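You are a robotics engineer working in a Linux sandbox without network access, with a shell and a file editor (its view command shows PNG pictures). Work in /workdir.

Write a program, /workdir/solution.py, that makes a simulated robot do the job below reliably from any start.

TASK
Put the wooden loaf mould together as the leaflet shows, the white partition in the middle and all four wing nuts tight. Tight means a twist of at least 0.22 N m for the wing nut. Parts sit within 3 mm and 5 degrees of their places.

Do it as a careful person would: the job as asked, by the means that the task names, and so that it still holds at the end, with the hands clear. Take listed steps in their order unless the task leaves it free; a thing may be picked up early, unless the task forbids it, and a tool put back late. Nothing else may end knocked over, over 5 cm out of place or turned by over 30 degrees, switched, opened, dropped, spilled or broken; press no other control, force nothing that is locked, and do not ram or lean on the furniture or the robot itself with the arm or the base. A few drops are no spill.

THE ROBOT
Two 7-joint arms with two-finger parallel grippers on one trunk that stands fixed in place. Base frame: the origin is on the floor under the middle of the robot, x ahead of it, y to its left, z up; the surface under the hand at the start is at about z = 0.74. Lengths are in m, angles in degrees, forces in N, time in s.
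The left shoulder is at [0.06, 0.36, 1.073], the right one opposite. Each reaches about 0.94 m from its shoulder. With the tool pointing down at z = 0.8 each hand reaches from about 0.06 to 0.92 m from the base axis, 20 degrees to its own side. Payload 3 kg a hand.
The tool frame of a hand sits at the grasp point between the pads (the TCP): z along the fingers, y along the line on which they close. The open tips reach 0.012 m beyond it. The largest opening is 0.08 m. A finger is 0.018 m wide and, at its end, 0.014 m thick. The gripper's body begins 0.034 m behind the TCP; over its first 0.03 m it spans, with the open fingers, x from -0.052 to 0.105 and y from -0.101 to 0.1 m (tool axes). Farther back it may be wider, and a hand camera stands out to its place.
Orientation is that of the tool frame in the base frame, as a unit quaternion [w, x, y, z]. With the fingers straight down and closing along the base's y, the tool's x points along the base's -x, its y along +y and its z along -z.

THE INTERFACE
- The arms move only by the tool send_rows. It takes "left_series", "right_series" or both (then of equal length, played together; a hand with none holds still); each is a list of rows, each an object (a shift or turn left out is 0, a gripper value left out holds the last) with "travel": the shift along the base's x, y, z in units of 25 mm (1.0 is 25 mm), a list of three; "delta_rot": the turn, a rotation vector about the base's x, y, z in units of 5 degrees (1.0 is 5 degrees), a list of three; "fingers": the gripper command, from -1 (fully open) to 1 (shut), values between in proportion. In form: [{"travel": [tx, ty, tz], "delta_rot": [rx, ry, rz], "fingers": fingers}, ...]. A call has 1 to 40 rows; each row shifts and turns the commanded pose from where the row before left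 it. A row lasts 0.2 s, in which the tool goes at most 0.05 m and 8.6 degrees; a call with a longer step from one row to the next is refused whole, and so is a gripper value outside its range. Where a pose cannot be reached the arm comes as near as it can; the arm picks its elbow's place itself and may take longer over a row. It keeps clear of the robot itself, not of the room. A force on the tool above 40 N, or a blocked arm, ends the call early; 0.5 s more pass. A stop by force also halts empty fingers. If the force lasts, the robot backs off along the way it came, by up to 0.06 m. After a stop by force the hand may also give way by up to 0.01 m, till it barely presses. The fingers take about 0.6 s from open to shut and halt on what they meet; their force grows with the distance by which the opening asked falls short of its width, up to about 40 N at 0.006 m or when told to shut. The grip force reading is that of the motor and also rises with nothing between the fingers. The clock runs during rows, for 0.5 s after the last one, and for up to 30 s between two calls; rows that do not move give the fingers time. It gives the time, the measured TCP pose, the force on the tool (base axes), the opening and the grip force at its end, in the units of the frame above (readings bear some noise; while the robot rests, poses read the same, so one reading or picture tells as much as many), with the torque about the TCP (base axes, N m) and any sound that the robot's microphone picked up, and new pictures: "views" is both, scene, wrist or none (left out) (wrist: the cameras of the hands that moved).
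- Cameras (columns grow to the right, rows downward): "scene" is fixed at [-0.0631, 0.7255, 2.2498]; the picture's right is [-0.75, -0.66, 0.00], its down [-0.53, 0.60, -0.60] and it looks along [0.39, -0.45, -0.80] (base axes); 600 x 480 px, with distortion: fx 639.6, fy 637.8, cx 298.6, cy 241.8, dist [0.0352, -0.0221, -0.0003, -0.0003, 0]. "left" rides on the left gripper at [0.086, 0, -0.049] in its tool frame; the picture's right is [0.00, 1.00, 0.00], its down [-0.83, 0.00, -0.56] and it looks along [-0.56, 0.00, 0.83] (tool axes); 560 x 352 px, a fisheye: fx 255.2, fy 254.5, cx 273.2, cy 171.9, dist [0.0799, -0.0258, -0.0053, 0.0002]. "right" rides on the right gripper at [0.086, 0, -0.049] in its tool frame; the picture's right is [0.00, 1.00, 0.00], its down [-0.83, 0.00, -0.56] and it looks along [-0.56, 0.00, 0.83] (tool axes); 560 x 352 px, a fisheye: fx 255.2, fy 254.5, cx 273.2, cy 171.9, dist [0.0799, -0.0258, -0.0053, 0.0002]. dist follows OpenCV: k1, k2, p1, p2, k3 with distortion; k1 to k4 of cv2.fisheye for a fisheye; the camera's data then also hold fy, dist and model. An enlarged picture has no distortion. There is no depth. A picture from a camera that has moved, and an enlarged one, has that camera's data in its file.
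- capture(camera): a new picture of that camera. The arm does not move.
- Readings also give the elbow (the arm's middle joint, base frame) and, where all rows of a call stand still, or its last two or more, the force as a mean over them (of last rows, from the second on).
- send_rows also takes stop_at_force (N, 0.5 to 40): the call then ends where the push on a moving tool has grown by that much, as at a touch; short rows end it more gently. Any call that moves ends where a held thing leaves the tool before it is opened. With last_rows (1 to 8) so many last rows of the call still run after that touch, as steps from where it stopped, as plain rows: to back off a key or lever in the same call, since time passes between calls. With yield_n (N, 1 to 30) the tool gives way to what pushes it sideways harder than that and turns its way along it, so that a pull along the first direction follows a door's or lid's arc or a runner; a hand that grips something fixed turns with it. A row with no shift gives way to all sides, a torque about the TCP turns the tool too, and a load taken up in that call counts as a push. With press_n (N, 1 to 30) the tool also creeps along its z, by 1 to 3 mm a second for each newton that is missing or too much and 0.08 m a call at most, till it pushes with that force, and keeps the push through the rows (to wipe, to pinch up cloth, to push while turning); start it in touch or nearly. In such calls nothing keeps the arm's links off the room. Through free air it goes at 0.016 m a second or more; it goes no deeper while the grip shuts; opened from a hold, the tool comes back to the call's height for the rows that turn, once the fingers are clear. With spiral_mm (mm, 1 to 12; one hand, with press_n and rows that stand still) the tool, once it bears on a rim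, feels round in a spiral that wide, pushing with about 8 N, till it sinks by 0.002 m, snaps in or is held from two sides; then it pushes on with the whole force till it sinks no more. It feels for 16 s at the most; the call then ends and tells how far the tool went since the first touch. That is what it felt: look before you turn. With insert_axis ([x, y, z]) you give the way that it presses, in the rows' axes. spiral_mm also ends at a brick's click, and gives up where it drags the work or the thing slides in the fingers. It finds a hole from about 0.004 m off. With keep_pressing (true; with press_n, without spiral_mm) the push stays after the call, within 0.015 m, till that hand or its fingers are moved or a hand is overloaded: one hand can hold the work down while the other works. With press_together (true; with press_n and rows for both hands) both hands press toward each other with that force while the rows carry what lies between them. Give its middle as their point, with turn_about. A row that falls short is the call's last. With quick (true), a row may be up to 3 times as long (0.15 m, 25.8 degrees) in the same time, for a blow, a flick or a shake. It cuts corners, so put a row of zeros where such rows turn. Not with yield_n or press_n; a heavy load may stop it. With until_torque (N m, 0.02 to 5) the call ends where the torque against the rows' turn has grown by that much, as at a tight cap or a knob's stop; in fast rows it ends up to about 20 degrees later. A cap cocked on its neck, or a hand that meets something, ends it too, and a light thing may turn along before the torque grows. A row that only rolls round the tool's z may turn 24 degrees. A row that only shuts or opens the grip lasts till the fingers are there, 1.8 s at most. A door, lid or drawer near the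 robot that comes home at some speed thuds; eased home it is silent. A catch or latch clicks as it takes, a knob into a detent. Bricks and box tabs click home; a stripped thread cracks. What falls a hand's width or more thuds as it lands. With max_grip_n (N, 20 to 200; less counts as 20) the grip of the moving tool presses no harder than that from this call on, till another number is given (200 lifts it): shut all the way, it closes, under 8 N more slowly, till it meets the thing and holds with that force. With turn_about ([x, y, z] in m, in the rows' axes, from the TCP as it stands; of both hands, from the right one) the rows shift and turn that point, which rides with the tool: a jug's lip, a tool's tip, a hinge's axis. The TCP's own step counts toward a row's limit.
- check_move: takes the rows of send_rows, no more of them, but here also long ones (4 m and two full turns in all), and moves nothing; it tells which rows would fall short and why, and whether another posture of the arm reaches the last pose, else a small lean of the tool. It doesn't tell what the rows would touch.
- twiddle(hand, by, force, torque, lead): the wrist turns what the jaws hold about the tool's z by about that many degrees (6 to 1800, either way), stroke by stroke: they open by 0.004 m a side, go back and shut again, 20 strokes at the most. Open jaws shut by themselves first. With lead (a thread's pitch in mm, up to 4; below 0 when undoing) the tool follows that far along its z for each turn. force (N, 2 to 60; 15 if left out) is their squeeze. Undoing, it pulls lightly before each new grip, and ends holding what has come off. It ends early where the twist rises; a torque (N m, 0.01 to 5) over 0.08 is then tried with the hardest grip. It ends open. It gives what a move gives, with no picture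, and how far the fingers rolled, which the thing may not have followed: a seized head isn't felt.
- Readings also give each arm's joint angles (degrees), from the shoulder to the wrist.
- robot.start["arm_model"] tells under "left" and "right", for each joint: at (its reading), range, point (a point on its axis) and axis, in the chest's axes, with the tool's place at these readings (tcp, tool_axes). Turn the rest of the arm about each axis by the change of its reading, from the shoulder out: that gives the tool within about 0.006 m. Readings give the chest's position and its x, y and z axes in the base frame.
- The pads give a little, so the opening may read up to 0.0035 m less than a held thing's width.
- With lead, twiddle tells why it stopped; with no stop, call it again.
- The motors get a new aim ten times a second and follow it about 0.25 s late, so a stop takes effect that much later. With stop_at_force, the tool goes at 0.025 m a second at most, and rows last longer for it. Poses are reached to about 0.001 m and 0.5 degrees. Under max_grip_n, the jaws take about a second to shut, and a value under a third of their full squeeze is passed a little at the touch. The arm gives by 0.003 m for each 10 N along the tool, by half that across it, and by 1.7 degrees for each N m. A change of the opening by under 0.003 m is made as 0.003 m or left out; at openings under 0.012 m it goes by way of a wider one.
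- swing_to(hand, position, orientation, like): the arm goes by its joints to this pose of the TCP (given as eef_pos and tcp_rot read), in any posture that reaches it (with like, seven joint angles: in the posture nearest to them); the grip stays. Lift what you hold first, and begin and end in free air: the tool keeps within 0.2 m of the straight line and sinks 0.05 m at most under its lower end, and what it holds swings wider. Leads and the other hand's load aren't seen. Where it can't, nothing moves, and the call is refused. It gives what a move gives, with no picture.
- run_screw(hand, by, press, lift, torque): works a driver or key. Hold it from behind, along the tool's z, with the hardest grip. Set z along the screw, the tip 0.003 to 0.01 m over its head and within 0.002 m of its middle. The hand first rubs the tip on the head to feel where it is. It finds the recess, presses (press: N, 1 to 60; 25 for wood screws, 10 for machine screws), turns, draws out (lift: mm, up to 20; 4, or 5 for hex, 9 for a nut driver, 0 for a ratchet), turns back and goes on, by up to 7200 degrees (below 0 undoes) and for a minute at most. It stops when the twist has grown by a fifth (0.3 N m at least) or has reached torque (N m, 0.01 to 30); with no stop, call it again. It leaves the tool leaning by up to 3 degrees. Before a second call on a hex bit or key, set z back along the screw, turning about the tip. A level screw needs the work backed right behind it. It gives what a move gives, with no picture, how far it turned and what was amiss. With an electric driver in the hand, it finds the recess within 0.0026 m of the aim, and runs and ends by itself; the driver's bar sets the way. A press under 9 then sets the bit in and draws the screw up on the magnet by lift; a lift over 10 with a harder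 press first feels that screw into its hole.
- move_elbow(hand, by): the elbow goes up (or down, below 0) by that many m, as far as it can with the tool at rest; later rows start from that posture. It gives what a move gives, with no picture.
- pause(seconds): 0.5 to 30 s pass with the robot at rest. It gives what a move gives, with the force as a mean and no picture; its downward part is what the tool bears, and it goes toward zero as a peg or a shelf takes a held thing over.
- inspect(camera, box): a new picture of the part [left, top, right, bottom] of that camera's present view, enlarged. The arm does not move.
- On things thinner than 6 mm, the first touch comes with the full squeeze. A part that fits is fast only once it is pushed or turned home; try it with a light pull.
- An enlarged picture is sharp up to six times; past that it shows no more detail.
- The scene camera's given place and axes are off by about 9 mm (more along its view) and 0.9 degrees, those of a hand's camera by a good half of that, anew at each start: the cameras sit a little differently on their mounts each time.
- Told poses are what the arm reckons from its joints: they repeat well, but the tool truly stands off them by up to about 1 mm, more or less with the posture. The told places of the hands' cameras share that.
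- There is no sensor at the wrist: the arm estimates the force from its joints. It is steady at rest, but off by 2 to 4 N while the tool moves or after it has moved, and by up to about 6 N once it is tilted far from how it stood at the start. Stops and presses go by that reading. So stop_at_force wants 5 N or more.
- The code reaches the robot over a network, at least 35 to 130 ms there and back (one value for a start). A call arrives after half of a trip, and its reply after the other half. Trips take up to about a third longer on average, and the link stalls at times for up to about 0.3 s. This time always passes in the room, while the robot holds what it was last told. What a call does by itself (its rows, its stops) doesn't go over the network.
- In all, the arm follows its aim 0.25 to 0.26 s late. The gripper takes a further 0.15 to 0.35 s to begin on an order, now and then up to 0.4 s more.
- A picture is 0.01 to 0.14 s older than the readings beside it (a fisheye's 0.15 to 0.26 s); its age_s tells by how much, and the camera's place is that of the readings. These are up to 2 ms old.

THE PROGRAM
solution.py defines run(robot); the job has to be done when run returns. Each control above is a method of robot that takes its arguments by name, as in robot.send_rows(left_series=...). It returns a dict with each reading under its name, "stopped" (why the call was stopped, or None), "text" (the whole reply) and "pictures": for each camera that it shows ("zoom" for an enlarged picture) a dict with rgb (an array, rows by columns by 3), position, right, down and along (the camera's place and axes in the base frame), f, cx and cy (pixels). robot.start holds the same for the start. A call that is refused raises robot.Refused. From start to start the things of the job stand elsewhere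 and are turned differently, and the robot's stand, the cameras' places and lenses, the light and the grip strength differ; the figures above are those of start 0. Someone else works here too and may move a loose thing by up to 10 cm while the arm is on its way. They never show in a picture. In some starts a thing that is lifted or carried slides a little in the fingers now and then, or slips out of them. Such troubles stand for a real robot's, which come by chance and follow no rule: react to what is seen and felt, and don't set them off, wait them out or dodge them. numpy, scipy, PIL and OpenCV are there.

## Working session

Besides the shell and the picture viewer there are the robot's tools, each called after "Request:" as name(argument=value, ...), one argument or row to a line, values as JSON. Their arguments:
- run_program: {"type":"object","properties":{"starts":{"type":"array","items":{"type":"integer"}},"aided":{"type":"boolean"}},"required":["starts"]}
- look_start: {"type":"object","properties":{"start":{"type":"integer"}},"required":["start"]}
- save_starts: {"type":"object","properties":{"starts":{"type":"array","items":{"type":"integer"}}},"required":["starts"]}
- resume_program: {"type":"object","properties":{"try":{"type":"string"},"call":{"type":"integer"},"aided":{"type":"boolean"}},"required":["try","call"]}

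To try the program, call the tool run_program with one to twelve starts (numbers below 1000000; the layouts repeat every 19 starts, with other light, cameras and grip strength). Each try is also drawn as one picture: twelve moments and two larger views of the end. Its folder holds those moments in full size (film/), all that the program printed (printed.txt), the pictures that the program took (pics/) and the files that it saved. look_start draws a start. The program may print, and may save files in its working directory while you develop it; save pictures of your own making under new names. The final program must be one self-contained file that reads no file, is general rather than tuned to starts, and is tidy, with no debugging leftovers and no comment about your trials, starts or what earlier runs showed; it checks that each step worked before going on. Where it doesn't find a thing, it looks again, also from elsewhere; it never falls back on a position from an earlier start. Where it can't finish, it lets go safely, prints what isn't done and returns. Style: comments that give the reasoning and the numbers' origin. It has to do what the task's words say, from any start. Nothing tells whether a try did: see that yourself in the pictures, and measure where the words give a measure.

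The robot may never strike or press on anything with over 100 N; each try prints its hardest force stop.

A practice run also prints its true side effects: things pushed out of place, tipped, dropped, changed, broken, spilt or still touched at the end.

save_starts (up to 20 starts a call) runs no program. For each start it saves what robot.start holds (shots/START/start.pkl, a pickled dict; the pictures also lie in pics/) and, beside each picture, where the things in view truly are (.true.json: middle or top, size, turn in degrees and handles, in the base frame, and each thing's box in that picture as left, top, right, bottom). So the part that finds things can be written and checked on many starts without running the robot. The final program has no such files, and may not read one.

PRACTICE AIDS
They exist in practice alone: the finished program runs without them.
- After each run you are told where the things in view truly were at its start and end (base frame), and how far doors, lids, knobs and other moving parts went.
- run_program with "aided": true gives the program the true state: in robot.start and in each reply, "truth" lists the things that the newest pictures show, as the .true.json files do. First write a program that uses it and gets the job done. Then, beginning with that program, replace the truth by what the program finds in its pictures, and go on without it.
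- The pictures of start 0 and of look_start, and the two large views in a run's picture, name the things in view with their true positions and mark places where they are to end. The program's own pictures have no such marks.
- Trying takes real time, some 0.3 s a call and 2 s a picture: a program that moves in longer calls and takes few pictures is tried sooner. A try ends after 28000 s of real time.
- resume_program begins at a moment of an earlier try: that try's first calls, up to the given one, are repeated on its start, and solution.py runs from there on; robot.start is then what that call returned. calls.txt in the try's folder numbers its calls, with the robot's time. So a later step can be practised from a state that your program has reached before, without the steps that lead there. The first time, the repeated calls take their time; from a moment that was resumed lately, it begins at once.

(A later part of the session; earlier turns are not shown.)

```bash
cd /workdir; cat src/30_arm.py src/40_bench.py
```

```text
NEAREST, FARTHEST = 0.35, 0.785  # how far from its shoulder a hand works with ease, fingers down


class Arm:
    """One arm with its gripper and camera."""
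    def __init__(self, bench, name):
        self.bench, self.robot, self.name = bench, bench.robot, name
        start = self.robot.start
        self.chain = Chain(start['arm_model'][name], np.array(start['chest position']))
        self.sign = 1 if name == 'left' else -1
        self.fix = np.zeros(6)  # the camera mount's error
        self.load, self.hold = None, None  # what it carries, and that thing's pose in the tool frame
        self.aim, self.parked = self.pose, False

    def read(self, what):
        return np.array(self.bench.state[f'{self.name}_{what}'], float)

    @property
    def pose(self):
        w, x, y, z = self.read('tcp_rot')
        return Pose(self.read('eef_pos'), Rot.from_quat([x, y, z, w]).as_matrix())

    @property
    def q(self):
        return np.radians(self.read('joint angles'))

    @property
    def opening(self):
        return float(self.read('opening'))

    def stretch(self, point):
        """How far out from the shoulder a point lies; with the fingers straight down 0.805 m is the limit."""
        return np.linalg.norm((point - self.chain.point[0])[:2])

    def outward(self, point):
        return unit((point - self.chain.point[0]) * [1, 1, 0])

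    def call(self, control, **arguments):
        """Work a control of the robot; gives why it was cut short, or None."""
        self.bench.state = getattr(self.robot, control)(**arguments)
        stopped = self.bench.state['stopped']
        if stopped:
            self.aim = self.pose
        if self.load and (self.opening < 0.003 or 'left the tool' in (stopped or '')):
            lost, self.load = self.load, None
            lost.pose = Pose(lost.pose.p, self.pose.R @ self.hold.R)  # where it came from, and how it fell
            raise Lost(f'the {lost.name} slipped out of the fingers')
        return stopped

    def send(self, rows, **options):
        for i in range(0, len(rows), 40):
            stopped = self.call('send_rows', **{self.name + '_series': rows[i:i + 40]}, **options)
            if stopped:
                return stopped
            for one in rows[i:i + 40]:
                self.aim = nudged(self.aim, np.r_[np.multiply(one['travel'], 0.025), np.radians(one['delta_rot']) * 5])
            # The tool lands up to 0.7 mm off the commanded pose, so a reading corrects our account only in part.
            way, swing = self.aim.gap(self.pose)
            self.aim = self.pose if way > 0.003 or swing > 1.5 else self.aim.toward(self.pose, 0.25)
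        return None

    def line(self, *goals, step=0.03, spin=8.0, still=1, **options):
        """Straight moves through these poses, at most step (m) and spin (degrees) a row."""
        rows, here = [], self.aim
        for goal in goals:
            way, swing = goal.p - here.p, rotvec(goal.R @ here.R.T)
            rolls = not way.any() and np.linalg.norm(np.cross(swing, here.R[:, 2])) < 1e-6
            n = max(np.linalg.norm(way) / step, np.linalg.norm(swing) / (23 if rolls else spin))
            n = int(max(1, np.ceil(n - 1e-6)))
            rows += [row(way / n, swing / n)] * n
            here = goal
        return self.send(rows + [row()] * still, **options)

    def shift(self, by, **options):
        return self.line(self.aim.moved(by), **options)

    def roll_rows(self, degrees, pace=23):
        """Rows that roll clockwise about the tool's own z, which may go 24 degrees a row."""
        n = int(max(1, np.ceil(abs(degrees) / pace)))
        return [row(spin=self.aim.R[:, 2] * degrees / n)] * n

    def fingers(self, opening, **options):
        return self.send([row(opening=opening)], **options)

    def swing(self, goal, q):
        x, y, z, w = Rot.from_matrix(goal.R).as_quat().tolist()
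        if self.call('swing_to', hand=self.name, position=goal.p.tolist(), orientation=[w, x, y, z],
                     like=np.degrees(q).tolist()):
            raise Trouble('the arm was stopped on its way')
        self.aim = goal

    def body(self, pose, opening=None, q=None):
        """The hand with its load at this pose, and the forearm too if the joints are given."""
        body = HAND + Boxes(*finger_corners(self.opening if opening is None else opening))
        body = (body + self.load.shape.body.at(self.hold) if self.load else body).at(pose)
        return body if q is None else body + self.chain.forearm(q)

    def posture(self, pose, room, start=None):
        """A posture at the start (0.07 m above, if not given) from which the hand can come to this pose; or None."""
        for q in self.chain.postures(start or pose.moved(0.07 * Z)):
            low = self.chain.ik(q, pose)
            if low is not None and self.chain.forearm(low).gap(room) > 0:
                return q
        return None

    def corners(self, end, q, room):
        """Poses above a way's end that can be reached from it in a line: (level, cost, pose, joints)."""
        need, found = min(0.018, self.body(end).gap(room) - 0.001), []
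        for height in (0, 0.87, 0.92, 0.97, 1.03, 1.1):
            for out in (0, 0.05, -0.06, -0.14):
                pose = end.moved(out * self.outward(end.p) + max(height - end.p[2], 0) * Z)
                joints = self.chain.ik(q, pose)
                if joints is not None and all(self.body(end.toward(pose, t)).gap(room) >= need
                                              for t in (0.2, 0.4, 0.6, 0.8, 1)):
                    found.append((height, pose.p[2] + abs(out), pose, joints))
        return found

    def route(self, goal, q):
        """Poses that lead to the goal clear of everything: up, across and down, as low as may be.

        Across, the tool goes as the joints would, so that none meets a stop. The last joint's share
        is rolled apart, before or after, or else the arm would spread it over its elbow.
        """
        room = self.bench.room(self)
        ups, downs = self.corners(self.aim, self.q, room), self.corners(goal, q, room)
        pairs = [(up[1] + down[1], up[2:], down[2:]) for up in ups for down in downs if up[0] == down[0]]
        for _, (a, qa), (b, qb) in sorted(pairs, key=lambda pair: pair[0]):
            roll = np.degrees(qb[6] - qa[6]) * self.chain.clockwise
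            n = int(max(1, a.gap(b)[0] / 0.035, np.abs(qb - qa)[:6].max() / 0.12)) + 1
            rolls = np.linspace(0, roll, int(abs(roll) / (14 if self.load else 22)) + 2)
            needs = [min(0.018, self.body(end).gap(room) - 0.001) for end in (a, b)]
            for early in (True, False):
                joints = [np.r_[q6, (qb if early else qa)[6]] for q6 in np.linspace(qa[:6], qb[:6], n + 1)[1:-1]]
                across = [self.chain.fk(q7)[0] for q7 in joints]
                first = [a.turned(a.R[:, 2], d) for d in rolls[1:]] if early else []
                last = [] if early else [b.turned(b.R[:, 2], d - roll) for d in rolls[:-1]]
                poses, joints = first + across + last, [None] * len(first) + joints + [None] * len(last)
                if all(self.body(pose, q=q7).gap(room) >= np.interp(t, [0, 0.2, 0.8, 1], [needs[0], 0.018, 0.018, needs[1]])
                       for pose, q7, t in zip(poses, joints, np.linspace(0, 1, len(poses) + 2)[1:])):
                    # It rests a row at each corner, which the arm would cut otherwise.
                    return [a] * (1 + (a.p != self.aim.p).any()) + poses + [b] * (1 + (b.p != goal.p).any()) + [goal]
        raise Trouble('there is no clear way for the hand')

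    def travel(self, goal, q=None):
        """Go through free air to a pose well clear of things."""
        self.bench.make_way(self)
        if q is None:
            postures = self.chain.postures(goal)
            if not postures:
                raise Trouble('a pose is out of reach')
            q = min(postures, key=lambda p: self.chain.strain(p) + 0.1 * abs(p[6] - self.q[6]))
        stopped = self.line(*self.route(goal, q), step=0.045, spin=8.5, still=2)
        sunk = self.chain.fk(q)[1][3, 2] - self.read('elbow')[2]
        log('   travel', 't', self.bench.state['t'], goal.p, 'off %.1f %.1f' % (self.pose.gap(goal)[0] * 1000, self.pose.gap(goal)[1]), 'elbow %.2f sunk %.2f q7 %.0f' % (np.linalg.norm(self.read('elbow') - self.chain.fk(q)[1][3]), sunk, np.degrees(self.q - q)[6]), stopped or '')
        if stopped:
            raise Trouble('the hand was stopped on its way')
        way, swing = self.pose.gap(goal)
        if way > 0.005 or swing > 2.5:
            self.swing(goal, q)  # the arm has picked another posture and met a stop
        elif sunk > 0.04:
            self.call('move_elbow', hand=self.name, by=float(sunk))
            log('   elbow %.2f q7 %.0f' % (np.linalg.norm(self.read('elbow') - self.chain.fk(q)[1][3]), np.degrees(self.q - q)[6]), self.bench.state['t'], self.pose.gap(goal))
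            self.aim = self.pose

    def view(self, pic):
        return View(pic, self.fix, self.pose.p, self.opening)

    def rest(self):
        """Let the arm come to rest and the pictures, up to 0.26 s old, catch up with it."""
        self.call('pause', seconds=0.5)

    def look(self):
        self.rest()
        return self.view(self.robot.capture(camera=self.name)['pictures'][self.name])

    def zoom(self, points):
        """An enlarged picture round these points; a box of 58 px is the sharp six times."""
        right, down, along = (self.pose.R @ MOUNT).T
        eye = self.view(dict(self.robot.start['pictures'][self.name], right=right, down=down, along=along))
        uv = eye.project(points)
        half = np.clip(np.ptp(uv, axis=0).max(), 58, eye.h - 2) / 2
        mid = np.clip((uv.min(0) + uv.max(0)) / 2, half, np.array([eye.w, eye.h]) - half)
        box = [int(v) for v in (*(mid - half), *(mid + half))]
        return self.view(self.robot.inspect(camera=self.name, box=box)['pictures']['zoom'])


def row(shift=(0, 0, 0), spin=(0, 0, 0), opening=None):
    """One row of send_rows from a shift (m), a turn (degrees) and an opening (m)."""
    made = {'travel': [float(v) / 0.025 for v in shift], 'delta_rot': [float(v) / 5 for v in spin]}
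    if opening is not None:
        made['fingers'] = float(np.clip(1 - opening / 0.04, -1, 1))
    return made


def camera_at(place, yaw, lean):
    """The tool pose that puts the hand camera at this place."""
    axes = hand_axes(yaw, lean)
    return Pose(np.array(place) - axes @ CAMERA, axes)


def cube(middle, half):
    return middle + half * np.array([[i, j, k] for i in (-1, 1) for j in (-1, 1) for k in (-1, 1)])


# Camera place, yaw and lean for the left hand's survey; the right hand's is its mirror image. The views
# cover that half of the table from all round, with the hand above anything that stands there.
SURVEY = [((0.42, 0.36, 1.17), 0, 15), ((0.62, 0.36, 1.16), 0, 38), ((0.60, 0.47, 1.17), -75, 5),
          ((0.66, 0.25, 1.2), -165, 20), ((0.58, 0.2, 1.09), -100, 35), ((0.58, 0.08, 1.18), 70, 25),
          ((0.42, 0.06, 1.15), 0, 5)]
AREA = (0.58, 0.0), (0.33, 0.6)  # middle and half sizes of the part of the table that the hands can reach
WOOD = 'base', 'side', 'end wall', 'partition'


class Bench:
    """The two arms and what is known of the things before them."""
    def __init__(self, robot):
        self.robot, self.state = robot, robot.start
        self.arms = [Arm(self, 'left'), Arm(self, 'right')]
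        self.things, self.points, self.surveys = [], np.zeros((0, 3)), 0
        self.handled = None  # the side or wall that was taken last

    def named(self, *names):
        return [thing for thing in self.things if thing.name in names]

    def loose(self, *names):
        return [thing for thing in self.named(*names) if not thing.seat]

    def seated(self, *names):
        return [thing for thing in self.named(*names) if thing.seat]

    @property
    def base(self):
        return self.named('base')[0]

    def mould(self):
        """The wooden parts put together so far, as one shape in the base's frame."""
        shape = Shape(1)
        for part in self.seated(*WOOD):
            shape.add(part.shape, part.seat)
        return shape

    def place_mould(self, pose):
        for part in self.seated(*WOOD, 'nut'):
            part.pose = pose @ part.seat

    def room(self, arm, *but):
        """Everything that this arm's hand could meet."""
        bodies = [thing.body for thing in self.things if thing not in (arm.load, *but)]
        bodies += [other.body(other.pose) for other in self.arms if other is not arm]
        return sum(bodies, Boxes([(0.2, -1, 0.6), (1.3, 1, TABLE)]))

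    def free_spots(self, arm, taker, *but):
        """Places that both arms reach where a thing may be set down: on the boards or between them."""
        boards, room = self.named('board'), self.room(arm, *but)
        spots = [board.pose([x, y, BOARD - TABLE]) for board in boards
                 for x in np.linspace(-0.127, 0.127, 9) for y in np.linspace(-0.082, 0.082, 5)]
        # The table's own edges aren't looked for; what lies between the things on it is table.
        corners = [thing.pose(cube(0, np.r_[half, 0]))[:, :2] for thing, half in
                   [(self.base, BASE_HALF)] + [(board, BOARD_HALF) for board in boards]]
        table = cv2.convexHull(np.float32(np.concatenate(corners)))
        spots += [np.array([x, y, TABLE]) for x in np.arange(0.33, 0.8, 0.035) for y in np.arange(-0.4, 0.4, 0.035)
                  if cv2.pointPolygonTest(table, (x, y), True) > 0.03]
        return [spot for spot in spots if all(NEAREST < one.stretch(spot) < FARTHEST - 0.02 for one in (arm, taker))
                and Boxes([spot + [-0.02, -0.02, 0.0035], spot + [0.02, 0.02, 0.05]]).gap(room) > 0]

    def park(self, arm):
        if not arm.parked:
            arm.travel(Pose([0.33, 0.52 * arm.sign, 1.08], hand_axes(25 * arm.sign)))
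            arm.parked = True

    def make_way(self, arm):
        """Only one arm is over the table at a time."""
        if arm.parked:
            for other in self.arms:
                self.park(other)
            arm.parked = False

    def look_over(self, arm):
        """Pictures of the arm's half of the table; the first ones also calibrate its camera."""
        self.make_way(arm)
        arm.fingers(0.08)
        views, aside = [], (0, 1, -1)[self.surveys % 3]  # each survey looks from somewhat other places
        for (x, y, z), yaw, lean in SURVEY:
            pose = camera_at([x, (y + 0.025 * aside) * arm.sign, z], (yaw + 10 * aside) * arm.sign, lean)
            arm.swing(pose, arm.chain.postures(pose)[0])
            arm.rest()
            views.append(arm.look())
        if not arm.fix.any():
            pads = [arm.zoom(arm.pose(cube(np.array([0, side * 0.046, 0.001]), np.array([0.014, 0.014, 0.017]))))
                    for side in (-1, 1)]
            arm.fix, points = calibrate(views, pads)
            log('fix', arm.name, arm.fix, len(points))
            self.points = np.r_[self.points, points]
        return views

    def survey(self):
        """Look over the whole table."""
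        try:
            for arm in self.arms:
                self.park(arm)
            views = [view for arm in self.arms for view in self.look_over(arm)]
        finally:
            self.surveys += 1
        dump('survey%d' % self.surveys, [(pk(v), self.arms[i // 7].fix) for i, v in enumerate(views)])
        self.find_parts(views)

    def find_parts(self, views):
        """Find the mould as far as it is built, the loose wooden parts, the boards and the leaflet."""
        tops, lows = (EdgeMap(views, height, *AREA) for height in (0.81, 0.75))
        guesses = lows.rectangles(BASE_HALF, 4, TABLE)
        if self.things:
            was = self.base.pose
            guesses = [was] + [guess for guess in both_ways(guesses) if guess.R[:, 0] @ was.R[:, 0] > 0]
        found = best_matches('base', [self.mould() if self.things else BASE], guesses, views, 1, [])
        if not found:
            raise Lost('the base was not found')
        if not self.things:
            self.things = found
            self.base.seat = Pose()
        self.place_mould(found[0].pose)
        log('mould', found[0].pose.p, found[0].support)
        boards = [board.pose for board in self.named('board')]
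        things = self.things = [part for part in self.seated(*WOOD, 'nut') if self.in_place(part, views)]
        things += find_leaflet(self.points)
        sides, walls = 2 - len(self.named('side')), 3 - len(self.named('end wall', 'partition'))
        if sides:
            things += best_matches('side', [SIDE], both_ways(tops.rectangles(SIDE_HALF, 8, 0.745)), views, sides, things)
        if walls:
            things += best_matches('end wall', [WALL], tops.rectangles(WALL_HALF, 10, 0.745), views, walls, things)
        if len(self.named(*WOOD)) < 6 and self.handled:
            self.find_fallen(views)
        # A board's edges are faint, so each wall, if it stands in its cleats, also tells where one might lie.
        boards += both_ways(lows.rectangles(BOARD_HALF, 5, TABLE) + [
            Pose(wall.pose([s * 0.04, s * y, 0]) * [1, 1, 0] + TABLE * Z, wall.pose.R)
            for wall in self.loose('end wall') if tilt(wall.pose) < 10 for y in (0.03, -0.005) for s in (-1, 1)])
        things += best_matches('board', BOARDS, boards, views, 2, things)
        for board in self.named('board'):
            board.pose = flat(*board.pose.p[:2], TABLE, heading(board.pose.R[:, 0]))
        for thing in things:
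            log('found', thing.name, thing.pose.p, heading(thing.pose.R[:, 0]), thing.support)
        if len(self.named(*WOOD)) < 6:
            raise Lost('not all the wooden parts were found')
        if not self.named('partition'):
            max(self.loose('end wall'), key=lambda wall: brightness(wall, views, things)).name = 'partition'

    def find_fallen(self, views):
        """Find the sides and walls that don't stand any more."""
        maps = [EdgeMap(views, height, *AREA) for height in np.arange(0.749, 0.845, 0.0075)]
        for name, shape, count in (('side', SIDE, 2), ('end wall', WALL, 3)):
            for _ in range(count - sum(thing.shape is shape for thing in self.things)):
                guesses = fallen_guesses(shape, maps, self.things) + [self.handled.pose]
                for part in best_fallen(name, shape, guesses, views, self.things):
                    part.pose = way_up(part, self.handled.pose)
                    log('FALLEN', name, part.pose(MIDDLE), part.pose.R[2].round(2), part.support)
                    self.things.append(part)

    def in_place(self, part, views):
        """Whether the pictures show a side or wall where it was put."""
        if part.name in ('base', 'nut'):
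            return True
        pose, support, _ = fit(part.shape, part.pose, views, (0.003, 0.0015), (0.003, 0.003, 0.003, 1, 1, 2),
                               screens(self.seated(*WOOD), part))
        log('   in place', part.name, (part.pose.inv() @ pose).p * 1000, support)
        return support > 0.3

    def refit(self, shape, pose, views, others=(), reaches=(0.004, 0.002, 0.001, 0.0007), least=0.4):
        """The pose of a standing thing, fitted anew; None if it is not there any more."""
        new, support, count = fit(shape, pose, views, reaches, (0.005, 0.005, 0.0007, 0.1, 0.1, 2), others)
        log('   refit', (new.p - pose.p) * 1000, rotvec(new.R @ pose.R.T).round(2), support, count)
        keep('refit', views[0], shape, new)
        return new if support > least and count > 20 else None

    def refit_mould(self, views, arm):
        others = [thing for thing in self.things if thing not in self.seated(*WOOD)]
        if arm.load:
            arm.load.pose = arm.pose @ arm.hold
        pose = self.refit(self.mould(), self.base.pose, views, screens(others), (0.006, 0.003, 0.0015, 0.001), 0.3)
        if not pose:
            raise Lost('the mould has been moved')
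        self.place_mould(pose)
```

```bash
cd /workdir; cat src/50_wood.py src/55_right.py
```

```text
GRIP_DEPTH = 0.013  # the TCP below a part's top: the pads bear fully, and the camera still sees the top
SEATS = {'side': [flat(0, s * STUD_Y, BASE_TOP - TABLE, 90 + 90 * s) for s in (-1, 1)],  # the grooves face inward
         'end wall': [flat(s * GROOVE_X, 0, BASE_TOP - TABLE, 90) for s in (-1, 1)],
         'partition': [flat(0, 0, BASE_TOP - TABLE, 90)],
         'nut': [Pose([x, y, SIDE_TOP - TABLE]) for x, y, _ in STUDS]}


def width(part, hold):
    """What lies between the fingers of a part held so."""
    return 2 * np.abs(hold.R[1]) @ part.shape.body.half[0]


class Woodwork(Bench):
    """Putting the sides and the walls in."""
    drawn = np.zeros(3)  # how far the mould has been slid

    def free_seats(self, name):
        return [seat for seat in SEATS[name] if not any(part.seat is seat for part in self.things)]

    def grips(self, arm, part):
        """Ways to take a standing part from above: (cost, the part's pose in the tool frame, opening)."""
        room, found = self.room(arm, part), []
        for along in (0, 0.02, -0.02, 0.04, -0.04) if part.shape is SIDE else (0, 0.015, -0.015):
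            for yaw in (0, 180):
                hold = Pose([along, 0, HEIGHT - GRIP_DEPTH], hand_axes(yaw)).inv()
                grip = part.pose @ hold.inv()
                for spare in (0.008, 0.005, 0.003, 0.002):
                    opening = width(part, hold) + 2 * spare
                    if min(arm.body(grip.back(way), opening).gap(room) for way in (0, 0.02, 0.05)) > 0.002:
                        found.append((30 * abs(along) + 50 * (0.008 - spare), hold, opening))
                        break
        return found

    def best_way(self, part, place):
        """The easiest way to bring a part to a place: (cost, arm, hold, opening, place); the arm is None for none."""
        found = [(99, None, None, None, place)]
        for arm in self.arms:
            for cost, hold, opening in self.grips(arm, part):
                for end in both_ways([place]) if part.shape is WALL else [place]:
                    hands = [(pose @ hold.inv()).moved(0.1 * Z) for pose in (part.pose, end)]
                    if max(arm.stretch(hand.p) for hand in hands) < FARTHEST + 0.01:
                        strains = [min(map(arm.chain.strain, arm.chain.postures(hand)), default=10) for hand in hands]
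                        found.append((cost + sum(s * s for s in strains), arm, hold, opening, end))
        return min(found, key=lambda way: way[0])

    def put_next(self, name):
        """Pair the loose parts of a kind with the free seats, and put in the easiest of them."""
        parts, seats = self.loose(name), self.free_seats(name)
        ways = {(part, seat): self.best_way(part, self.base.pose @ seat) for part in parts for seat in seats}
        order = min(permutations(seats), key=lambda order: sum(ways[pair][0] for pair in zip(parts, order)))
        part, seat = min(zip(parts, order), key=lambda pair: ways[pair][0])
        cost, arm, hold, opening, place = ways[part, seat]
        log(name, arm and arm.name, hold and hold.p, opening, cost)
        if arm:
            self.take(arm, part, hold, opening)
            self.put_side(arm, seat) if name == 'side' else self.put_wall(arm, seat, place)
            self.place_mould(self.base.pose)
            return
        # No arm reaches both the part and its seat, so one hands it to the other by way of the table.
        _, arm, hold, opening, _ = self.best_way(part, part.pose)
        if not arm:
            raise Trouble(f'no hand can take the {name}')
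        self.take(arm, part, hold, opening)
        self.put_aside(arm, min(self.arms, key=lambda one: one.stretch(place.p)))

    def check_hold(self, arm, view):
        """Measure how the part sits in the fingers; they leave it free only in the plane of their pads."""
        part, fits = arm.load, []
        part.pose = arm.pose @ arm.hold
        for slid in [0 * X] + [turn(Y, a) @ X * far for far in (0.005, 0.011) for a in range(0, 360, 60)]:
            fits.append(fit(part.outline, arm.pose @ arm.hold.moved(slid), [view], (0.004, 0.002, 0.001, 0.0005),
                            (0.003, 0.0003, 0.003, 0.4, 3, 0.4), axes=arm.pose.R))
            if fits[0][1] > 0.6:
                break
        pose, support, count = max(fits, key=lambda f: f[1])
        hold = arm.pose.inv() @ pose
        grip = arm.hold.inv().p
        log('   hold', (hold(grip) - arm.hold(grip)) * 1000, rotvec(hold.R @ arm.hold.R.T).round(2), support, count, 'op', arm.opening, len(fits))
        keep('hold', view, part.outline, pose)
        way, swing = hold.gap(arm.hold)
        if support > 0.4:
            arm.hold = hold if way > 0.002 or swing > 1.5 else arm.hold.toward(hold, 0.5)
        part.pose = arm.pose @ arm.hold

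    def grasp(self, arm, part, hold, opening, q=None):
        """Look at a part once more, and shut the fingers on it."""
        arm.travel((part.pose @ hold.inv()).back(0.09), q)
        arm.fingers(0.08)
        pose = self.refit(part.outline, part.pose, [arm.look()], screens(self.things, part))
        if not pose:
            raise Lost(f'the {part.name} has been moved')
        part.pose = pose
        grip = pose @ hold.inv()
        arm.fingers(opening)
        arm.line(grip.back(GRIP_DEPTH + 0.018), step=0.02, still=0)
        if arm.line(grip, step=0.005, stop_at_force=10) and arm.pose.gap(grip)[0] > 0.003:
            raise Lost(f'the fingers met something on the way to the {part.name}')
        arm.fingers(0, max_grip_n=200)
        st(arm, 'shut')
        if abs(arm.opening - width(part, hold)) > 0.004:
            raise Lost(f'the {part.name} was missed')

    def take(self, arm, part, hold, opening, q=None):
        """Lift a part clear of the cleats."""
        self.handled = part
        self.grasp(arm, part, hold, opening, q)
        arm.load, arm.hold = part, hold
        arm.shift(0.035 * Z, step=0.01)
        self.check_hold(arm, arm.look())

    def let_go(self, arm, opening=None, away=0.06 * Z):
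        arm.load = None
        arm.fingers(opening or arm.opening + 0.012)
        arm.shift(away, step=0.015)

    def push_home(self, arm, goal, forces, jammed):
        """Push the held part down to the hand's goal; True once it is there. Above jammed, force is no use."""
        for force in forces:
            stopped = arm.line(goal.moved(-0.006 * Z), step=0.005, stop_at_force=force, still=0)
            short = arm.pose.p[2] - goal.p[2]
            st(arm, 'push %.1f' % (short * 1000), stopped and stopped[:20])
            if not 0.004 < short < jammed:
                break
        return short < 0.004

    def put_side(self, arm, seat):
        """Lower the held side over its two studs."""
        above = STUD_TOP - BASE_TOP + 0.006
        outward = self.base.pose.R @ unit(seat.p * Y)
        for _ in range(3):
            # The held side hides what is under it, so the base is looked at from beside it.
            over, room = (self.base.pose @ seat @ arm.hold.inv()).moved((above + 0.015) * Z), self.room(arm)
            stands = [over.moved(out * outward + back * over.R[:, 0]) for out in (0.075, -0.15) for back in (0.05, 0)]
            arm.travel(next((pose for pose in stands if arm.stretch(pose.p) < FARTHEST and arm.chain.postures(pose)
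                             and arm.body(pose).gap(room) > 0.015), over))
            view = arm.look()
            self.check_hold(arm, view)
            self.refit_mould([view], arm)
            goal = self.base.pose @ seat @ arm.hold.inv()
            arm.line(goal.moved((above + 0.01) * Z), goal.moved(above * Z))
            arm.load.seat = seat  # should it slip now, its seat is the first place to look for it
            if self.push_home(arm, goal, (8, 18), above - 0.012):
                # Out against its studs, the side leaves the walls the most room; the base gives a little.
                arm.shift(0.002 * outward, step=0.001)
                self.base.pose = self.base.pose.moved(0.001 * outward)
                return self.let_go(arm)
            arm.line(goal.moved((above + 0.015) * Z), step=0.01)
            arm.load.seat = None
        raise Trouble('a side does not go onto its studs')

    def put_wall(self, arm, seat, place):
        """Slide the held wall down its grooves."""
        for _ in range(3):
            # From beside its place, the held wall leaves both grooves' mouths in view.
            aside = self.base.pose.R[:, 0] * (-0.026 if seat.p[0] > 0 else 0.026)
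            arm.travel((place @ arm.hold.inv()).moved((HEIGHT + 0.024) * Z + aside))
            view = arm.look()
            self.check_hold(arm, view)
            self.refit_mould([view], arm)
            ends = []
            for side in self.named('side'):
                mouth, others = np.array([side.seat.inv()(seat.p)[0], 0.009, HEIGHT]), screens(self.things, side)
                pose = self.refit(SIDE, side.pose, [view], others) or side.pose
                close = arm.zoom(cube(pose(mouth), 0.022))
                pose, support, count = fit(SIDE, pose, [close], (0.001, 0.0005, 0.0003), (0.002, 0.002, 0.0002, 0.05, 0.05, 0.3), others)
                log('   groove', support, count)
                keep('groove', close, SIDE, pose)
                ends.append(pose(mouth))
            along = (ends[1] - ends[0]) * np.sign((ends[1] - ends[0]) @ place.R[:, 0])
            place = flat(*np.mean(ends, 0) - HEIGHT * Z, heading(along))
            arm.load.seat = seat
            if self.slot_in(arm, place):
                return self.let_go(arm)
            arm.shift((place.p[2] + HEIGHT + 0.02 - (arm.pose @ arm.hold).p[2]) * Z, step=0.01)
            arm.load.seat = None
        raise Trouble('a wall does not go into its grooves')

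    def slot_in(self, arm, place):
        """Bring a wall into its grooves; True once it is down.

        A groove is only 1 mm wider than the wall. So the wall goes in leaning, with one lower edge first,
        and that edge is pushed against the grooves' flanks: the loose mould gives way and lines up with it.
        """
        side = -np.sign(place.R[:, 1] @ arm.outward(place.p))  # it leans toward the shoulder

        def hand(out, up, lean):
            """With the lower edge so far beyond the flank and above the grooves' mouths (mm)."""
            heel = Pose([0, side * (5.5 + out) / 1000, HEIGHT + up / 1000], turn(X, -side * lean))
            return place @ heel @ Pose([0, -side * WALL_HALF[1], 0]) @ arm.hold.inv()

        arm.line(hand(-3, 14, 15), hand(-3, 5, 15))
        for step in ((-3, -1.8, 15), (1.5, -3, 15), (2.5, -5, 7), (3, -9, 0)):
            if arm.line(hand(*step), step=0.0015, spin=2.5, still=0, stop_at_force=16):
                st(arm, 'slot %s stopped' % (step,))
                return False
        self.place_mould(self.base.pose.moved(side * 0.002 * place.R[:, 1]))
        return self.push_home(arm, hand(2, -1000 * HEIGHT, 0), (10, 20), HEIGHT)

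    def best_shift(self):
        """The shift of the mould after which the hands can work best at all four studs; None if they can now."""
        mould = self.mould().body.at(self.base.pose)
        others = sum((thing.body for thing in self.things if not thing.seat), Boxes())
        leaflet = sum((thing.body for thing in self.named('leaflet')), Boxes())

        def want(shift):
            """How much reach is missing, or room for the hand, which sweeps 0.125 m round a stud."""
            return max(max(min(arm.stretch(top) for arm in self.arms) - FARTHEST + 0.012,
                           0.14 - rod(top + 0.04 * Z, top + 0.15 * Z, 0.001).gap(leaflet, 0.14))
                       for top in self.base.pose(STUDS) + shift)

        need = min(mould.gap(others) - 0.001, 0.008)
        shifts = [far * turn(Z, a) @ X for far in (0.015, 0.03, 0.043) for a in range(0, 360, 10)]
        shifts = [shift for shift in shifts if np.linalg.norm(self.drawn + shift) < 0.044  # no thing is to go 5 cm
                  and all(mould.at(Pose(t * shift)).gap(others) > need for t in (0.5, 1))]
        best = min(shifts + [0 * X], key=lambda shift: want(shift) + 0.1 * np.linalg.norm(shift))
        log('want', want(0 * X), want(best), best)
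        return best if want(0 * X) - want(best) > 0.004 else None

    def draw_near(self):
        """Slide the mould by one of its sides to where the hands can work at all four studs."""
        shift = self.best_shift()
        if shift is None:
            return
        ways = [(self.best_way(side, side.pose), side) for side in self.seated('side')]
        (_, arm, hold, opening, _), side = min(ways, key=lambda way: way[0][0])
        if arm:
            self.grasp(arm, side, hold, opening)
            start = arm.pose.p
            arm.shift(shift, step=0.004, stop_at_force=20)
            self.drawn = self.drawn + arm.pose.p - start
            self.place_mould(self.base.pose.moved((arm.pose.p - start) * [1, 1, 0]))
            self.let_go(arm)
            self.refit_mould([arm.look()], arm)


def holds(part):
    """Ways to hold a fallen part, each with a cost: by its faces at its top or, if it lies flat, across its height."""
    half, found = part.shape.body.half[0], []
    for face in (0, np.sign(part.pose.R[2, 1])):
        frame, top = Pose(MIDDLE, turn(X, -90 * face)), half[1 if face else 2]
        for yaw, lean, along, short in product((0, 180), range(-48, 49, 12), (0, 15, -15, 30, -30), (0, 3, 8)):
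            # The pads' lowest corner goes 25 mm deep, or nearly through the part, or so many mm less.
            depth = min(0.025, 2 * top - 0.0007) - short / 1000
            corner = np.abs(hand_axes(0, lean)[2]) @ [0.009, 0, 0.0124]
            hold = (frame @ Pose([along / 1000, 0, top - depth + corner], hand_axes(yaw, lean))).inv()
            if depth > 0.006 and HAND.gap(part.shape.body.at(hold)) > 0.004:
                hands = [pose.R @ hold.R.T for pose in (part.pose, stance(part, hold))]
                leans = [angle(R[:, 2], -Z) for R in hands]
                if max(leans) < 85:
                    cost = sum((a / 45) ** 2 for a in leans) + 4 * abs(face) + 0.1 * short + 0.1 * abs(along) * half[0]
                    found.append((cost, hold))
    return sorted(found, key=lambda f: f[0])


def stance(part, hold):
    """How a part held so is set down at the origin: upright or, if a finger lies under its foot, on its end."""
    ways = [turn(Y, 90), turn(Y, -90)] if abs(hold.R[1, 2]) > 0.7 else [np.eye(3)]
    return resting(part.shape, min(ways, key=lambda R: (R @ hold.R.T)[2, 2]), 0)


def reaches(arm, pose, opening, room, start):
    """An easy posture in which the hand gets from the start to this pose and back along its fingers; or None."""
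    fingers = Boxes(*finger_corners(opening))
    if (fingers.at(pose).gap(room) > -0.0002 and HAND.at(pose).gap(room) > 0.004
            and all((HAND + fingers).at(pose.back(way)).gap(room) > 0.001 for way in (0.006, 0.03, 0.06, 0.09))):
        q = arm.posture(pose, room, start)
        if q is not None and arm.chain.strain(q) < 2.8:
            return q
    return None


class Righting(Woodwork):
    """Standing a fallen side or wall up again.

    The jaws span its height but not its length. So one that lies flat is taken across its height and stood on
    its end; from there it is taken by its faces and stood on its foot.
    """
    def picks(self, arm, part):
        """The ways in which an arm can take a fallen part, the best first: (hold, opening, posture)."""
        room, floor = self.room(arm, part).widened(0.0015), Boxes([(-1, -1, -1), (1, 1, 0)])
        for _, hold in holds(part):
            grip = part.pose @ hold.inv()
            if HAND.at(stance(part, hold) @ hold.inv()).gap(floor) > 0.015:
                for spare in (0.014, 0.007):
                    q = reaches(arm, grip, width(part, hold) + spare, room, grip.back(0.09))
                    if q is not None:
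                        yield hold, width(part, hold) + spare, q
                        break

    def standing_place(self, arm, part, hold, taker):
        """A pose and posture to set a part down in the open, where the taker can take it; or None."""
        room, pose = self.room(arm, part), stance(part, hold)
        tall = sum((thing.body for thing in self.things if thing is not part and thing.name != 'board'), Boxes())
        spots = sorted(self.free_spots(arm, taker, part), key=lambda spot: np.linalg.norm(spot - part.pose.p)
                       - 3 * rod(spot, spot + 0.1 * Z, 0.001).gap(tall, 0.12))
        for spot in spots[:40]:
            found = []
            for yaw in range(0, 360, 30):
                there = Thing(part.name, part.shape, flat(*spot, yaw) @ pose)
                hand = there.pose @ hold.inv()
                if there.body.at(Pose(0.001 * Z)).gap(room.widened(0.01)) > 0:
                    q = reaches(arm, hand, width(part, hold) + 0.012, room.widened(0.005), hand.moved(0.05 * Z))
                    if q is not None:
                        found.append((arm.chain.strain(q) + 0.1 * abs(q[6] - arm.q[6]), there, q))
            for _, there, q in sorted(found, key=lambda f: f[0]):
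                was, part.pose = part.pose, there.pose
                follows = self.grips(taker, part) if tilt(part.pose) < 10 else next(self.picks(taker, part), None)
                part.pose = was
                if follows:
                    return there.pose, q
        return None

    def put_aside(self, arm, taker):
        """Stand the held part on a free spot."""
        part = arm.load
        found = self.standing_place(arm, part, arm.hold, taker)
        if not found:
            raise Trouble(f'there is no place to put the {part.name} down')
        place, q = found
        log('   aside', place(MIDDLE), 'lean %.0f' % angle((place @ arm.hold.inv()).R[:, 2], -Z), np.degrees(q).round())
        arm.travel((place @ arm.hold.inv()).moved(0.05 * Z), q)
        self.check_hold(arm, arm.look())
        hand = place @ arm.hold.inv()
        arm.line(hand.moved(0.015 * Z), step=0.012)
        arm.line(hand.moved(-0.006 * Z), step=0.003, stop_at_force=7)
        st(arm, 'stood %.1f' % ((arm.pose.p - hand.p)[2] * 1000))
        part.pose = place
        self.let_go(arm, away=-0.07 * arm.aim.R[:, 2])

    def stand_up(self, part):
        """Bring a part onto its foot, unless it stands well enough to be taken as it is."""
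        for _ in range(4):
            if tilt(part.pose) < 25 and any(self.grips(arm, part) for arm in self.arms):
                return
            arms = sorted(self.arms, key=lambda arm: abs(arm.stretch(part.pose(MIDDLE)) - 0.55))
            ways = ((arm, *way) for arm in arms for way in islice(self.picks(arm, part), 6)
                    if self.standing_place(arm, part, way[0], arm))
            arm, *way = next(ways, [None])
            if not arm:
                raise Trouble(f'no hand can take the {part.name}')
            log('STAND', part.name, arm.name, 'lean %.0f' % angle((part.pose @ way[0].inv()).R[:, 2], -Z), way[0].inv().p, way[1], np.degrees(way[2]).round())
            self.take(arm, part, *way)
            self.put_aside(arm, arm)
        raise Trouble(f'the {part.name} does not stay on its foot')
```

```bash
cd /workdir; cat src/60_nuts.py
```

```text
TIPS = np.array([[0.0174, 0, 0.0148], [-0.0174, 0, 0.0148]])  # where the pads meet a nut's wings
SPAN = 0.0346       # the opening that reads with a nut held so
NUT_OPENING = 0.045  # 5 mm to spare on either side of the wings
NUT_POINTS = NUT.marks[:, 0]
RIGHTS_ITSELF = 30  # a nut let go at less tilt falls onto its seat; by its shape it tips over from about 38


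class Nut(Thing):
    """A wing nut; wound is how far it has been screwed on, in degrees."""
    def __init__(self, middle, support=1.0):
        super().__init__('nut', LUMP, Pose(middle - NUT_MIDDLE), support)
        self.wound, self.tight = 0.0, False


def tilts(hold):
    """A held nut's tilt for each lean that the hand can take just above the table."""
    return {lean: tilt(Pose(R=hand_axes(0, lean)) @ hold) for lean in range(-39, 64, 3)}


def has_room(pose, room, width=SPAN):
    """Whether the hand can be here, open or shut on a nut, and come here from above; it may touch the floor."""
    fingers = Boxes(*finger_corners(NUT_OPENING), *finger_corners(width))
    return (fingers.at(pose).gap(room) > -0.0002 and HAND.at(pose).gap(room) > 0.003
            and all((HAND + fingers).at(pose.moved(up * Z)).gap(room) > 0.0005 for up in (0.003, 0.015, 0.04, 0.08)))


def landings(hold, width):
    """Hand poses that set a held nut on the floor at the origin, each with a cost; the best first.

    Where the fingers reach lower than the nut, it is let go from up to 4 mm above the floor.
    """
    floor, found = Boxes([(-1, -1, -1), (1, 1, 0)]), []
    for lean, left in tilts(hold).items():
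        points = hold(NUT_POINTS) @ hand_axes(0, lean).T
        for drop in range(5):
            pose = Pose(-np.r_[points.mean(0)[:2], points[:, 2].min() - drop / 1000], hand_axes(0, lean))
            if has_room(pose, floor, width):
                miss = max(left - 12, 0) if left < RIGHTS_ITSELF else 25 + abs(left - 88)
                found.append((miss + 3 * drop + 0.02 * abs(lean), pose))
                break
    return sorted(found, key=lambda landing: landing[0])


def tip_grips(nut, room, leans):
    """Hand poses that take a nut by its wing tips, each with how far (mm) the lower tip lies within the pad."""
    tips, found = nut.pose(TIPS), []
    low, high = tips[np.argsort(tips[:, 2])]
    level, slope = unit((high - low) * [1, 1, 0]), 90 - angle(high - low, Z)
    for yaw, lean in product((heading(level) - 90, heading(level) + 90), leans):
        # The hand may follow the wings' slope in part; friction holds up to 16 degrees of what remains.
        for inset, share in product((8, 6, 4.5, 3.5, 2.7, 2, 1.5, 1.1), (0, 0.5, 1) if slope > 6 else (0,)):
            R = turn(np.cross(level, Z), share * slope) @ hand_axes(yaw, lean)
            # The lower tip goes to the pad's lowest corner, and the nut midway between the pads.
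            spot = np.array([-np.sign(lean) * (9 - inset) / 1000, (low - tips.mean(0)) @ R[:, 1], (12.4 - inset) / 1000])
            if slope * (1 - share) < 16 and has_room(Pose(low - R @ spot, R), room):
                found.append((Pose(low - R @ spot, R), inset))
                break
    return found


def rough_grips(nut, room):
    """Hand poses that get some hold of a nut however it lies, each with a cost and the width held."""
    points, middle, found = nut.pose(NUT_POINTS), nut.pose(0.007 * Z), []
    for yaw, lean in product(range(0, 360, 15), (0, -18, 18, -33, 33)):
        for inset in (6, 4, 2, 0, -2):
            R = hand_axes(yaw, lean)
            pose = Pose(middle - R @ [-np.sign(lean) * 0.004, 0, (12.4 - inset) / 1000], R)
            local = pose.inv()(points)
            local = local[(np.abs(local[:, 0]) < 0.008) & (local[:, 2] < 0.0114)]
            if len(local) > 20:
                a, b = (local[s * local[:, 1] > (s * local[:, 1]).max() - 0.0005].mean(0) for s in (-1, 1))
                pose = pose.moved(R[:, 1] * (a[1] + b[1]) / 2)
                if 0.009 < b[1] - a[1] < 0.03 and angle(b - a, Y) < 30 and has_room(pose, room, b[1] - a[1]):
                    found.append((pose, angle(b - a, Y) - 2 * inset, b[1] - a[1]))
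                    break
    return found


class Nutwork(Righting):
    """Finding the nuts and standing them on their seats."""
    def __init__(self, robot):
        super().__init__(robot)
        self.looks, self.duds = NutLooks(), []

    def find_parts(self, views):
        """Also take the places that look most like the nuts still missing."""
        super().find_parts(views)
        tall = sum((thing.body for thing in self.things if thing.name != 'board'), Boxes())
        cleats = [board.pose(middle) for board in self.named('board')
                  for middle, half in zip(board.shape.body.middle, board.shape.body.half) if 0.005 < half[0] < 0.01]
        found = []
        for place, score in EdgeMap(views, 0.752, *AREA, screens(self.things), 0.002).tangles(40):
            if (score > 0.06 and Boxes([place - 0.002, place + [0.002, 0.002, 0.2]]).gap(tall) > 0.004
                    and min(arm.stretch(place) for arm in self.arms) < 0.83):
                doubts = sum(np.linalg.norm(place - other) < 0.012 for other in cleats + self.duds)
                found.append((score / 2 ** doubts, place))
        found.sort(key=lambda spot: -spot[0])
        log('spots', [(p[:2].round(3).tolist(), round(float(s), 2)) for s, p in found[:7]])
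        self.things += [Nut(place, score) for score, place in found[:4 - len(self.named('nut'))]]

    def roll_room(self, arm, pose, q):
        """How far (degrees) the hand, fingers down, can roll back and on within its last joint's stops and clear of things."""
        room, chain, ends = self.room(arm), arm.chain, []
        for step in (-5, 5):
            roll = 0
            while (chain.low[6] < q[6] + chain.clockwise * np.radians(roll + step) < chain.high[6]
                   and HAND.at(pose.turned(-Z, roll + step)).gap(room) > 0.005):
                roll += step
            ends.append(roll)
        return ends

    def stand_over(self, arm, place, above, sweep, yaws=(0, 90, 180, 270)):
        """Bring the hand, fingers down, above a place where it can roll through the sweep; False if it can't."""
        options = []
        for pose in (Pose(place, hand_axes(yaw)) for yaw in yaws):
            for q in arm.chain.postures(pose.moved(above * Z)):
                if np.ptp(self.roll_room(arm, pose, q)) >= sweep:
                    options.append((arm.chain.strain(q) + 0.1 * abs(q[6] - arm.q[6]), pose.moved(above * Z), q))
        if options:
            arm.travel(*min(options, key=lambda option: option[0])[1:])
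        return bool(options)

    def look_round(self, arm, place, guesses=()):
        """The pose of a nut near this place below the hand, from pictures of three sides; None if there is none."""
        back, on = self.roll_room(arm, arm.aim, arm.q)
        first, way = (max(back, -240), 1) if -back < on else (min(on, 240), -1)
        views = []
        arm.fingers(0.08)
        for roll in (first, *[way * min(on - back, 240) / 2] * 2):
            arm.send(arm.roll_rows(roll) + [row()])
            arm.rest()
            views.append(arm.zoom(cube(place, 0.028)))
        dump('study%d' % self.state['t'], [(pk(v), arm.fix) for v in views] + [place])
        pose, support = fit_nut([*self.looks.search(views, place), *guesses], views, (0.004, 0.004, 0.004, 15, 15, 15),
                                screens(self.seated(*WOOD)))
        log('   support', support, (pose(NUT_MIDDLE) - place) * 1000, 'tilt %.0f' % tilt(pose))
        keep('study', views[0], NUT, pose)
        return pose if support > 0.35 else None

    def study(self, arm, nut):
        """Find how a loose nut lies."""
        place = nut.pose(NUT_MIDDLE)
        far = arm.stretch(place)
        for height, back in ((0.855, 0), (0.87, 0.025), (0.9, 0.05), (0.92, 0.08)):
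            stand = place + (np.clip(far - back, NEAREST, FARTHEST) - far) * arm.outward(place)
            if self.stand_over(arm, np.r_[stand[:2], height], 0, 240):
                break
        else:
            raise Trouble('there is no room to look at a nut')
        pose = self.look_round(arm, place)
        if not pose:
            self.duds.append(place)
            raise Lost('a nut is not where it seemed to be')
        nut.shape, nut.pose, nut.support = NUT, self.settled(pose), 1.0
        log('study', arm.name, pose(NUT_MIDDLE), 'tilt %.0f roll %.0f settled %.1f' % (tilt(pose), 90 - angle(pose.R[:, 0], Z), (nut.pose.p - pose.p)[2] * 1000))

    def settled(self, pose):
        """A nut's pose, raised or lowered onto the table or a board: the pictures tell its height to 4 mm only."""
        points = pose(NUT_POINTS)
        floor = np.full(len(points), TABLE)
        for board in self.named('board'):
            floor[(np.abs(board.pose.inv()(points)[:, :2]) < BOARD_HALF - 0.0025).all(1)] = BOARD
        drop = (points[:, 2] - floor).min()
        return pose.moved(-drop * Z) if abs(drop) < 0.005 else pose

    def come_down(self, arm, pose, q):
        """Lower the hand to a pose, or onto the floor just about there; False if it is held up before."""
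        arm.travel(pose.moved(0.07 * Z), q)
        if not arm.load:
            arm.fingers(NUT_OPENING)
        arm.line(pose.moved(0.025 * Z), step=0.02, still=0)
        if not arm.line(pose.moved(0.008 * Z), step=0.005, stop_at_force=12):
            # The arm lands up to a millimetre off; what it reads here is made good on the last bit.
            arm.aim = arm.aim.toward(arm.pose, 0.4)
            arm.line(pose.moved(-0.001 * Z), step=0.002, stop_at_force=8)
        log('   down err', (arm.pose.p - pose.p) * 1000, arm.read('contact_force'), self.state['stopped'] and self.state['stopped'][:20])
        return arm.pose.p[2] < pose.p[2] + 0.003

    def pinch(self, arm, nut, grip, q, width=SPAN):
        """Lift a nut at this grip; False if the fingers didn't shut on the width expected."""
        if self.come_down(arm, grip, q):
            arm.fingers(0, max_grip_n=200)
            st(arm, 'pinched')
        if abs(arm.opening - width) > (0.002 if width == SPAN else 0.4 * width):
            self.let_go(arm)
            return False
        hold = arm.pose.inv() @ nut.pose
        arm.load, arm.hold = nut, hold.moved(-Y * hold(TIPS)[:, 1].mean()) if width == SPAN else hold
        arm.shift(0.014 * Z, step=0.005, still=0)
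        arm.shift(0.03 * Z, step=0.015)
        return True

    def check_nut_hold(self, arm, view):
        """Measure how a nut sits in the fingers: it may have swivelled about its tips, or slid. False if unclear."""
        near = product((0, -12, 12), [0], (0, -0.002, 0.002))
        far = product((0, -12, 12, -25, 25, -40, 40), np.arange(-2, 3) * 0.003, np.arange(-3, 4) * 0.002)
        pivot = TIPS.mean(0)
        for starts in (near, far):
            guesses = [arm.pose @ Pose(arm.hold(pivot) + [x, 0, z], turn(Y, swivel) @ arm.hold.R) @ Pose(-pivot)
                       for swivel, x, z in starts]
            pose, support = fit_nut(guesses, [view], (0.002, 0.001, 0.002, 6, 8, 6), axes=arm.pose.R)
            if support > 0.6:
                break
        hold = arm.pose.inv() @ pose
        log('   nut hold', hold(TIPS).mean(0) * 1000, (hold(TIPS).mean(0) - arm.hold(TIPS).mean(0)) * 1000, rotvec(hold.R @ arm.hold.R.T).round(1), 'tilt %.0f' % tilt(pose), support, 'op', arm.opening, starts is far)
        dump('hold%d' % self.state['t'], (pk(view), arm.fix, arm.hold.p, arm.hold.R, self.base.pose.p, self.base.pose.R))
        keep('nuthold', view, NUT, pose)
        if support > 0.45:
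            arm.hold = hold
        return support > 0.45

    def resting_place(self, arm, taker):
        """A hand pose and posture that set the held nut down for the taker.

        It is to stand upright if the hand can lean so far, or else lie on its side, with room for the
        leaning grip that rights it next.
        """
        room, stances = self.room(arm), landings(arm.hold, arm.opening)
        options = [(cost + 15 * np.linalg.norm(spot - arm.pose.p) + 40 * max(taker.stretch(spot) - 0.65, 0), stance, spot)
                   for spot in self.free_spots(arm, taker) for cost, stance in stances[:5] + stances[5::4]]
        for _, stance, spot in sorted(options, key=lambda option: option[0]):
            found = []
            for yaw in range(0, 360, 30):
                pose = flat(*spot, yaw) @ stance
                nut = pose @ arm.hold
                then = Pose(spot + 0.02 * Z, hand_axes(heading(-nut.R[:, 2]), -24) if tilt(nut) >= RIGHTS_ITSELF else hand_axes(yaw))
                if HAND.at(then).gap(room) > 0.008 and has_room(pose, room.widened(0.003), arm.opening):
                    q, next_q = arm.posture(pose, room), taker.posture(then, room)
                    if q is not None and next_q is not None and max(arm.chain.strain(q), taker.chain.strain(next_q)) < 2.6:
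                        found.append((arm.chain.strain(q) + taker.chain.strain(next_q) + 0.15 * abs(q[6] - arm.q[6]), pose, q))
            if found:
                return min(found, key=lambda f: f[0])[1:]
        raise Trouble('there is no place to set a nut down')

    def set_down(self, arm, taker):
        nut, (pose, q) = arm.load, self.resting_place(arm, taker)
        log('   set down', pose.p, 'tilt %.0f lean %.0f' % (tilt(pose @ arm.hold), angle(pose.R[:, 2], -Z)), np.degrees(q).round())
        self.come_down(arm, pose, q)
        nut.pose = arm.pose @ arm.hold
        self.let_go(arm, 0.052)

    def turning_grip(self, arm, nut):
        """The grip, with its posture and width, after which a nut can be set down the nearest to upright."""
        room = self.room(arm, nut).widened(0.0015)

        def tips():
            for pose, inset in tip_grips(nut, room, (0, -4, 4, -12, -20, -26, -31, -35, 15, 30, 40, 46, 51)):
                left = min(tilts(pose.inv() @ nut.pose).values()) + 3  # the farthest leans aren't to be had everywhere
                yield pose, (max(left - 15, 0) if left < RIGHTS_ITSELF else 30 + left / 5) + 25 / inset, SPAN

        for grips in (tips, lambda: rough_grips(nut, room)):
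            for pose, cost, width in sorted(grips(), key=lambda grip: grip[1]):
                q = arm.posture(pose, room)
                if q is not None and arm.chain.strain(q) < 2.8:
                    log('   pick lean %.0f cost %.0f' % (angle(pose.R[:, 2], -Z) * np.sign(pose.R[2, 0]), cost), grips is tips, np.degrees(q).round())
                    return pose, q, width
        raise Trouble('no grip was found for a nut')

    def turn_over(self, arm, nut, taker):
        """Take a nut up and set it down again, as near upright as may be and in the taker's reach."""
        if self.pinch(arm, nut, *self.turning_grip(arm, nut)):
            if abs(arm.opening - SPAN) < 0.002:
                arm.rest()
                self.check_nut_hold(arm, arm.zoom(cube((arm.pose @ arm.hold)(NUT_MIDDLE), 0.022)))
            self.set_down(arm, taker)
```

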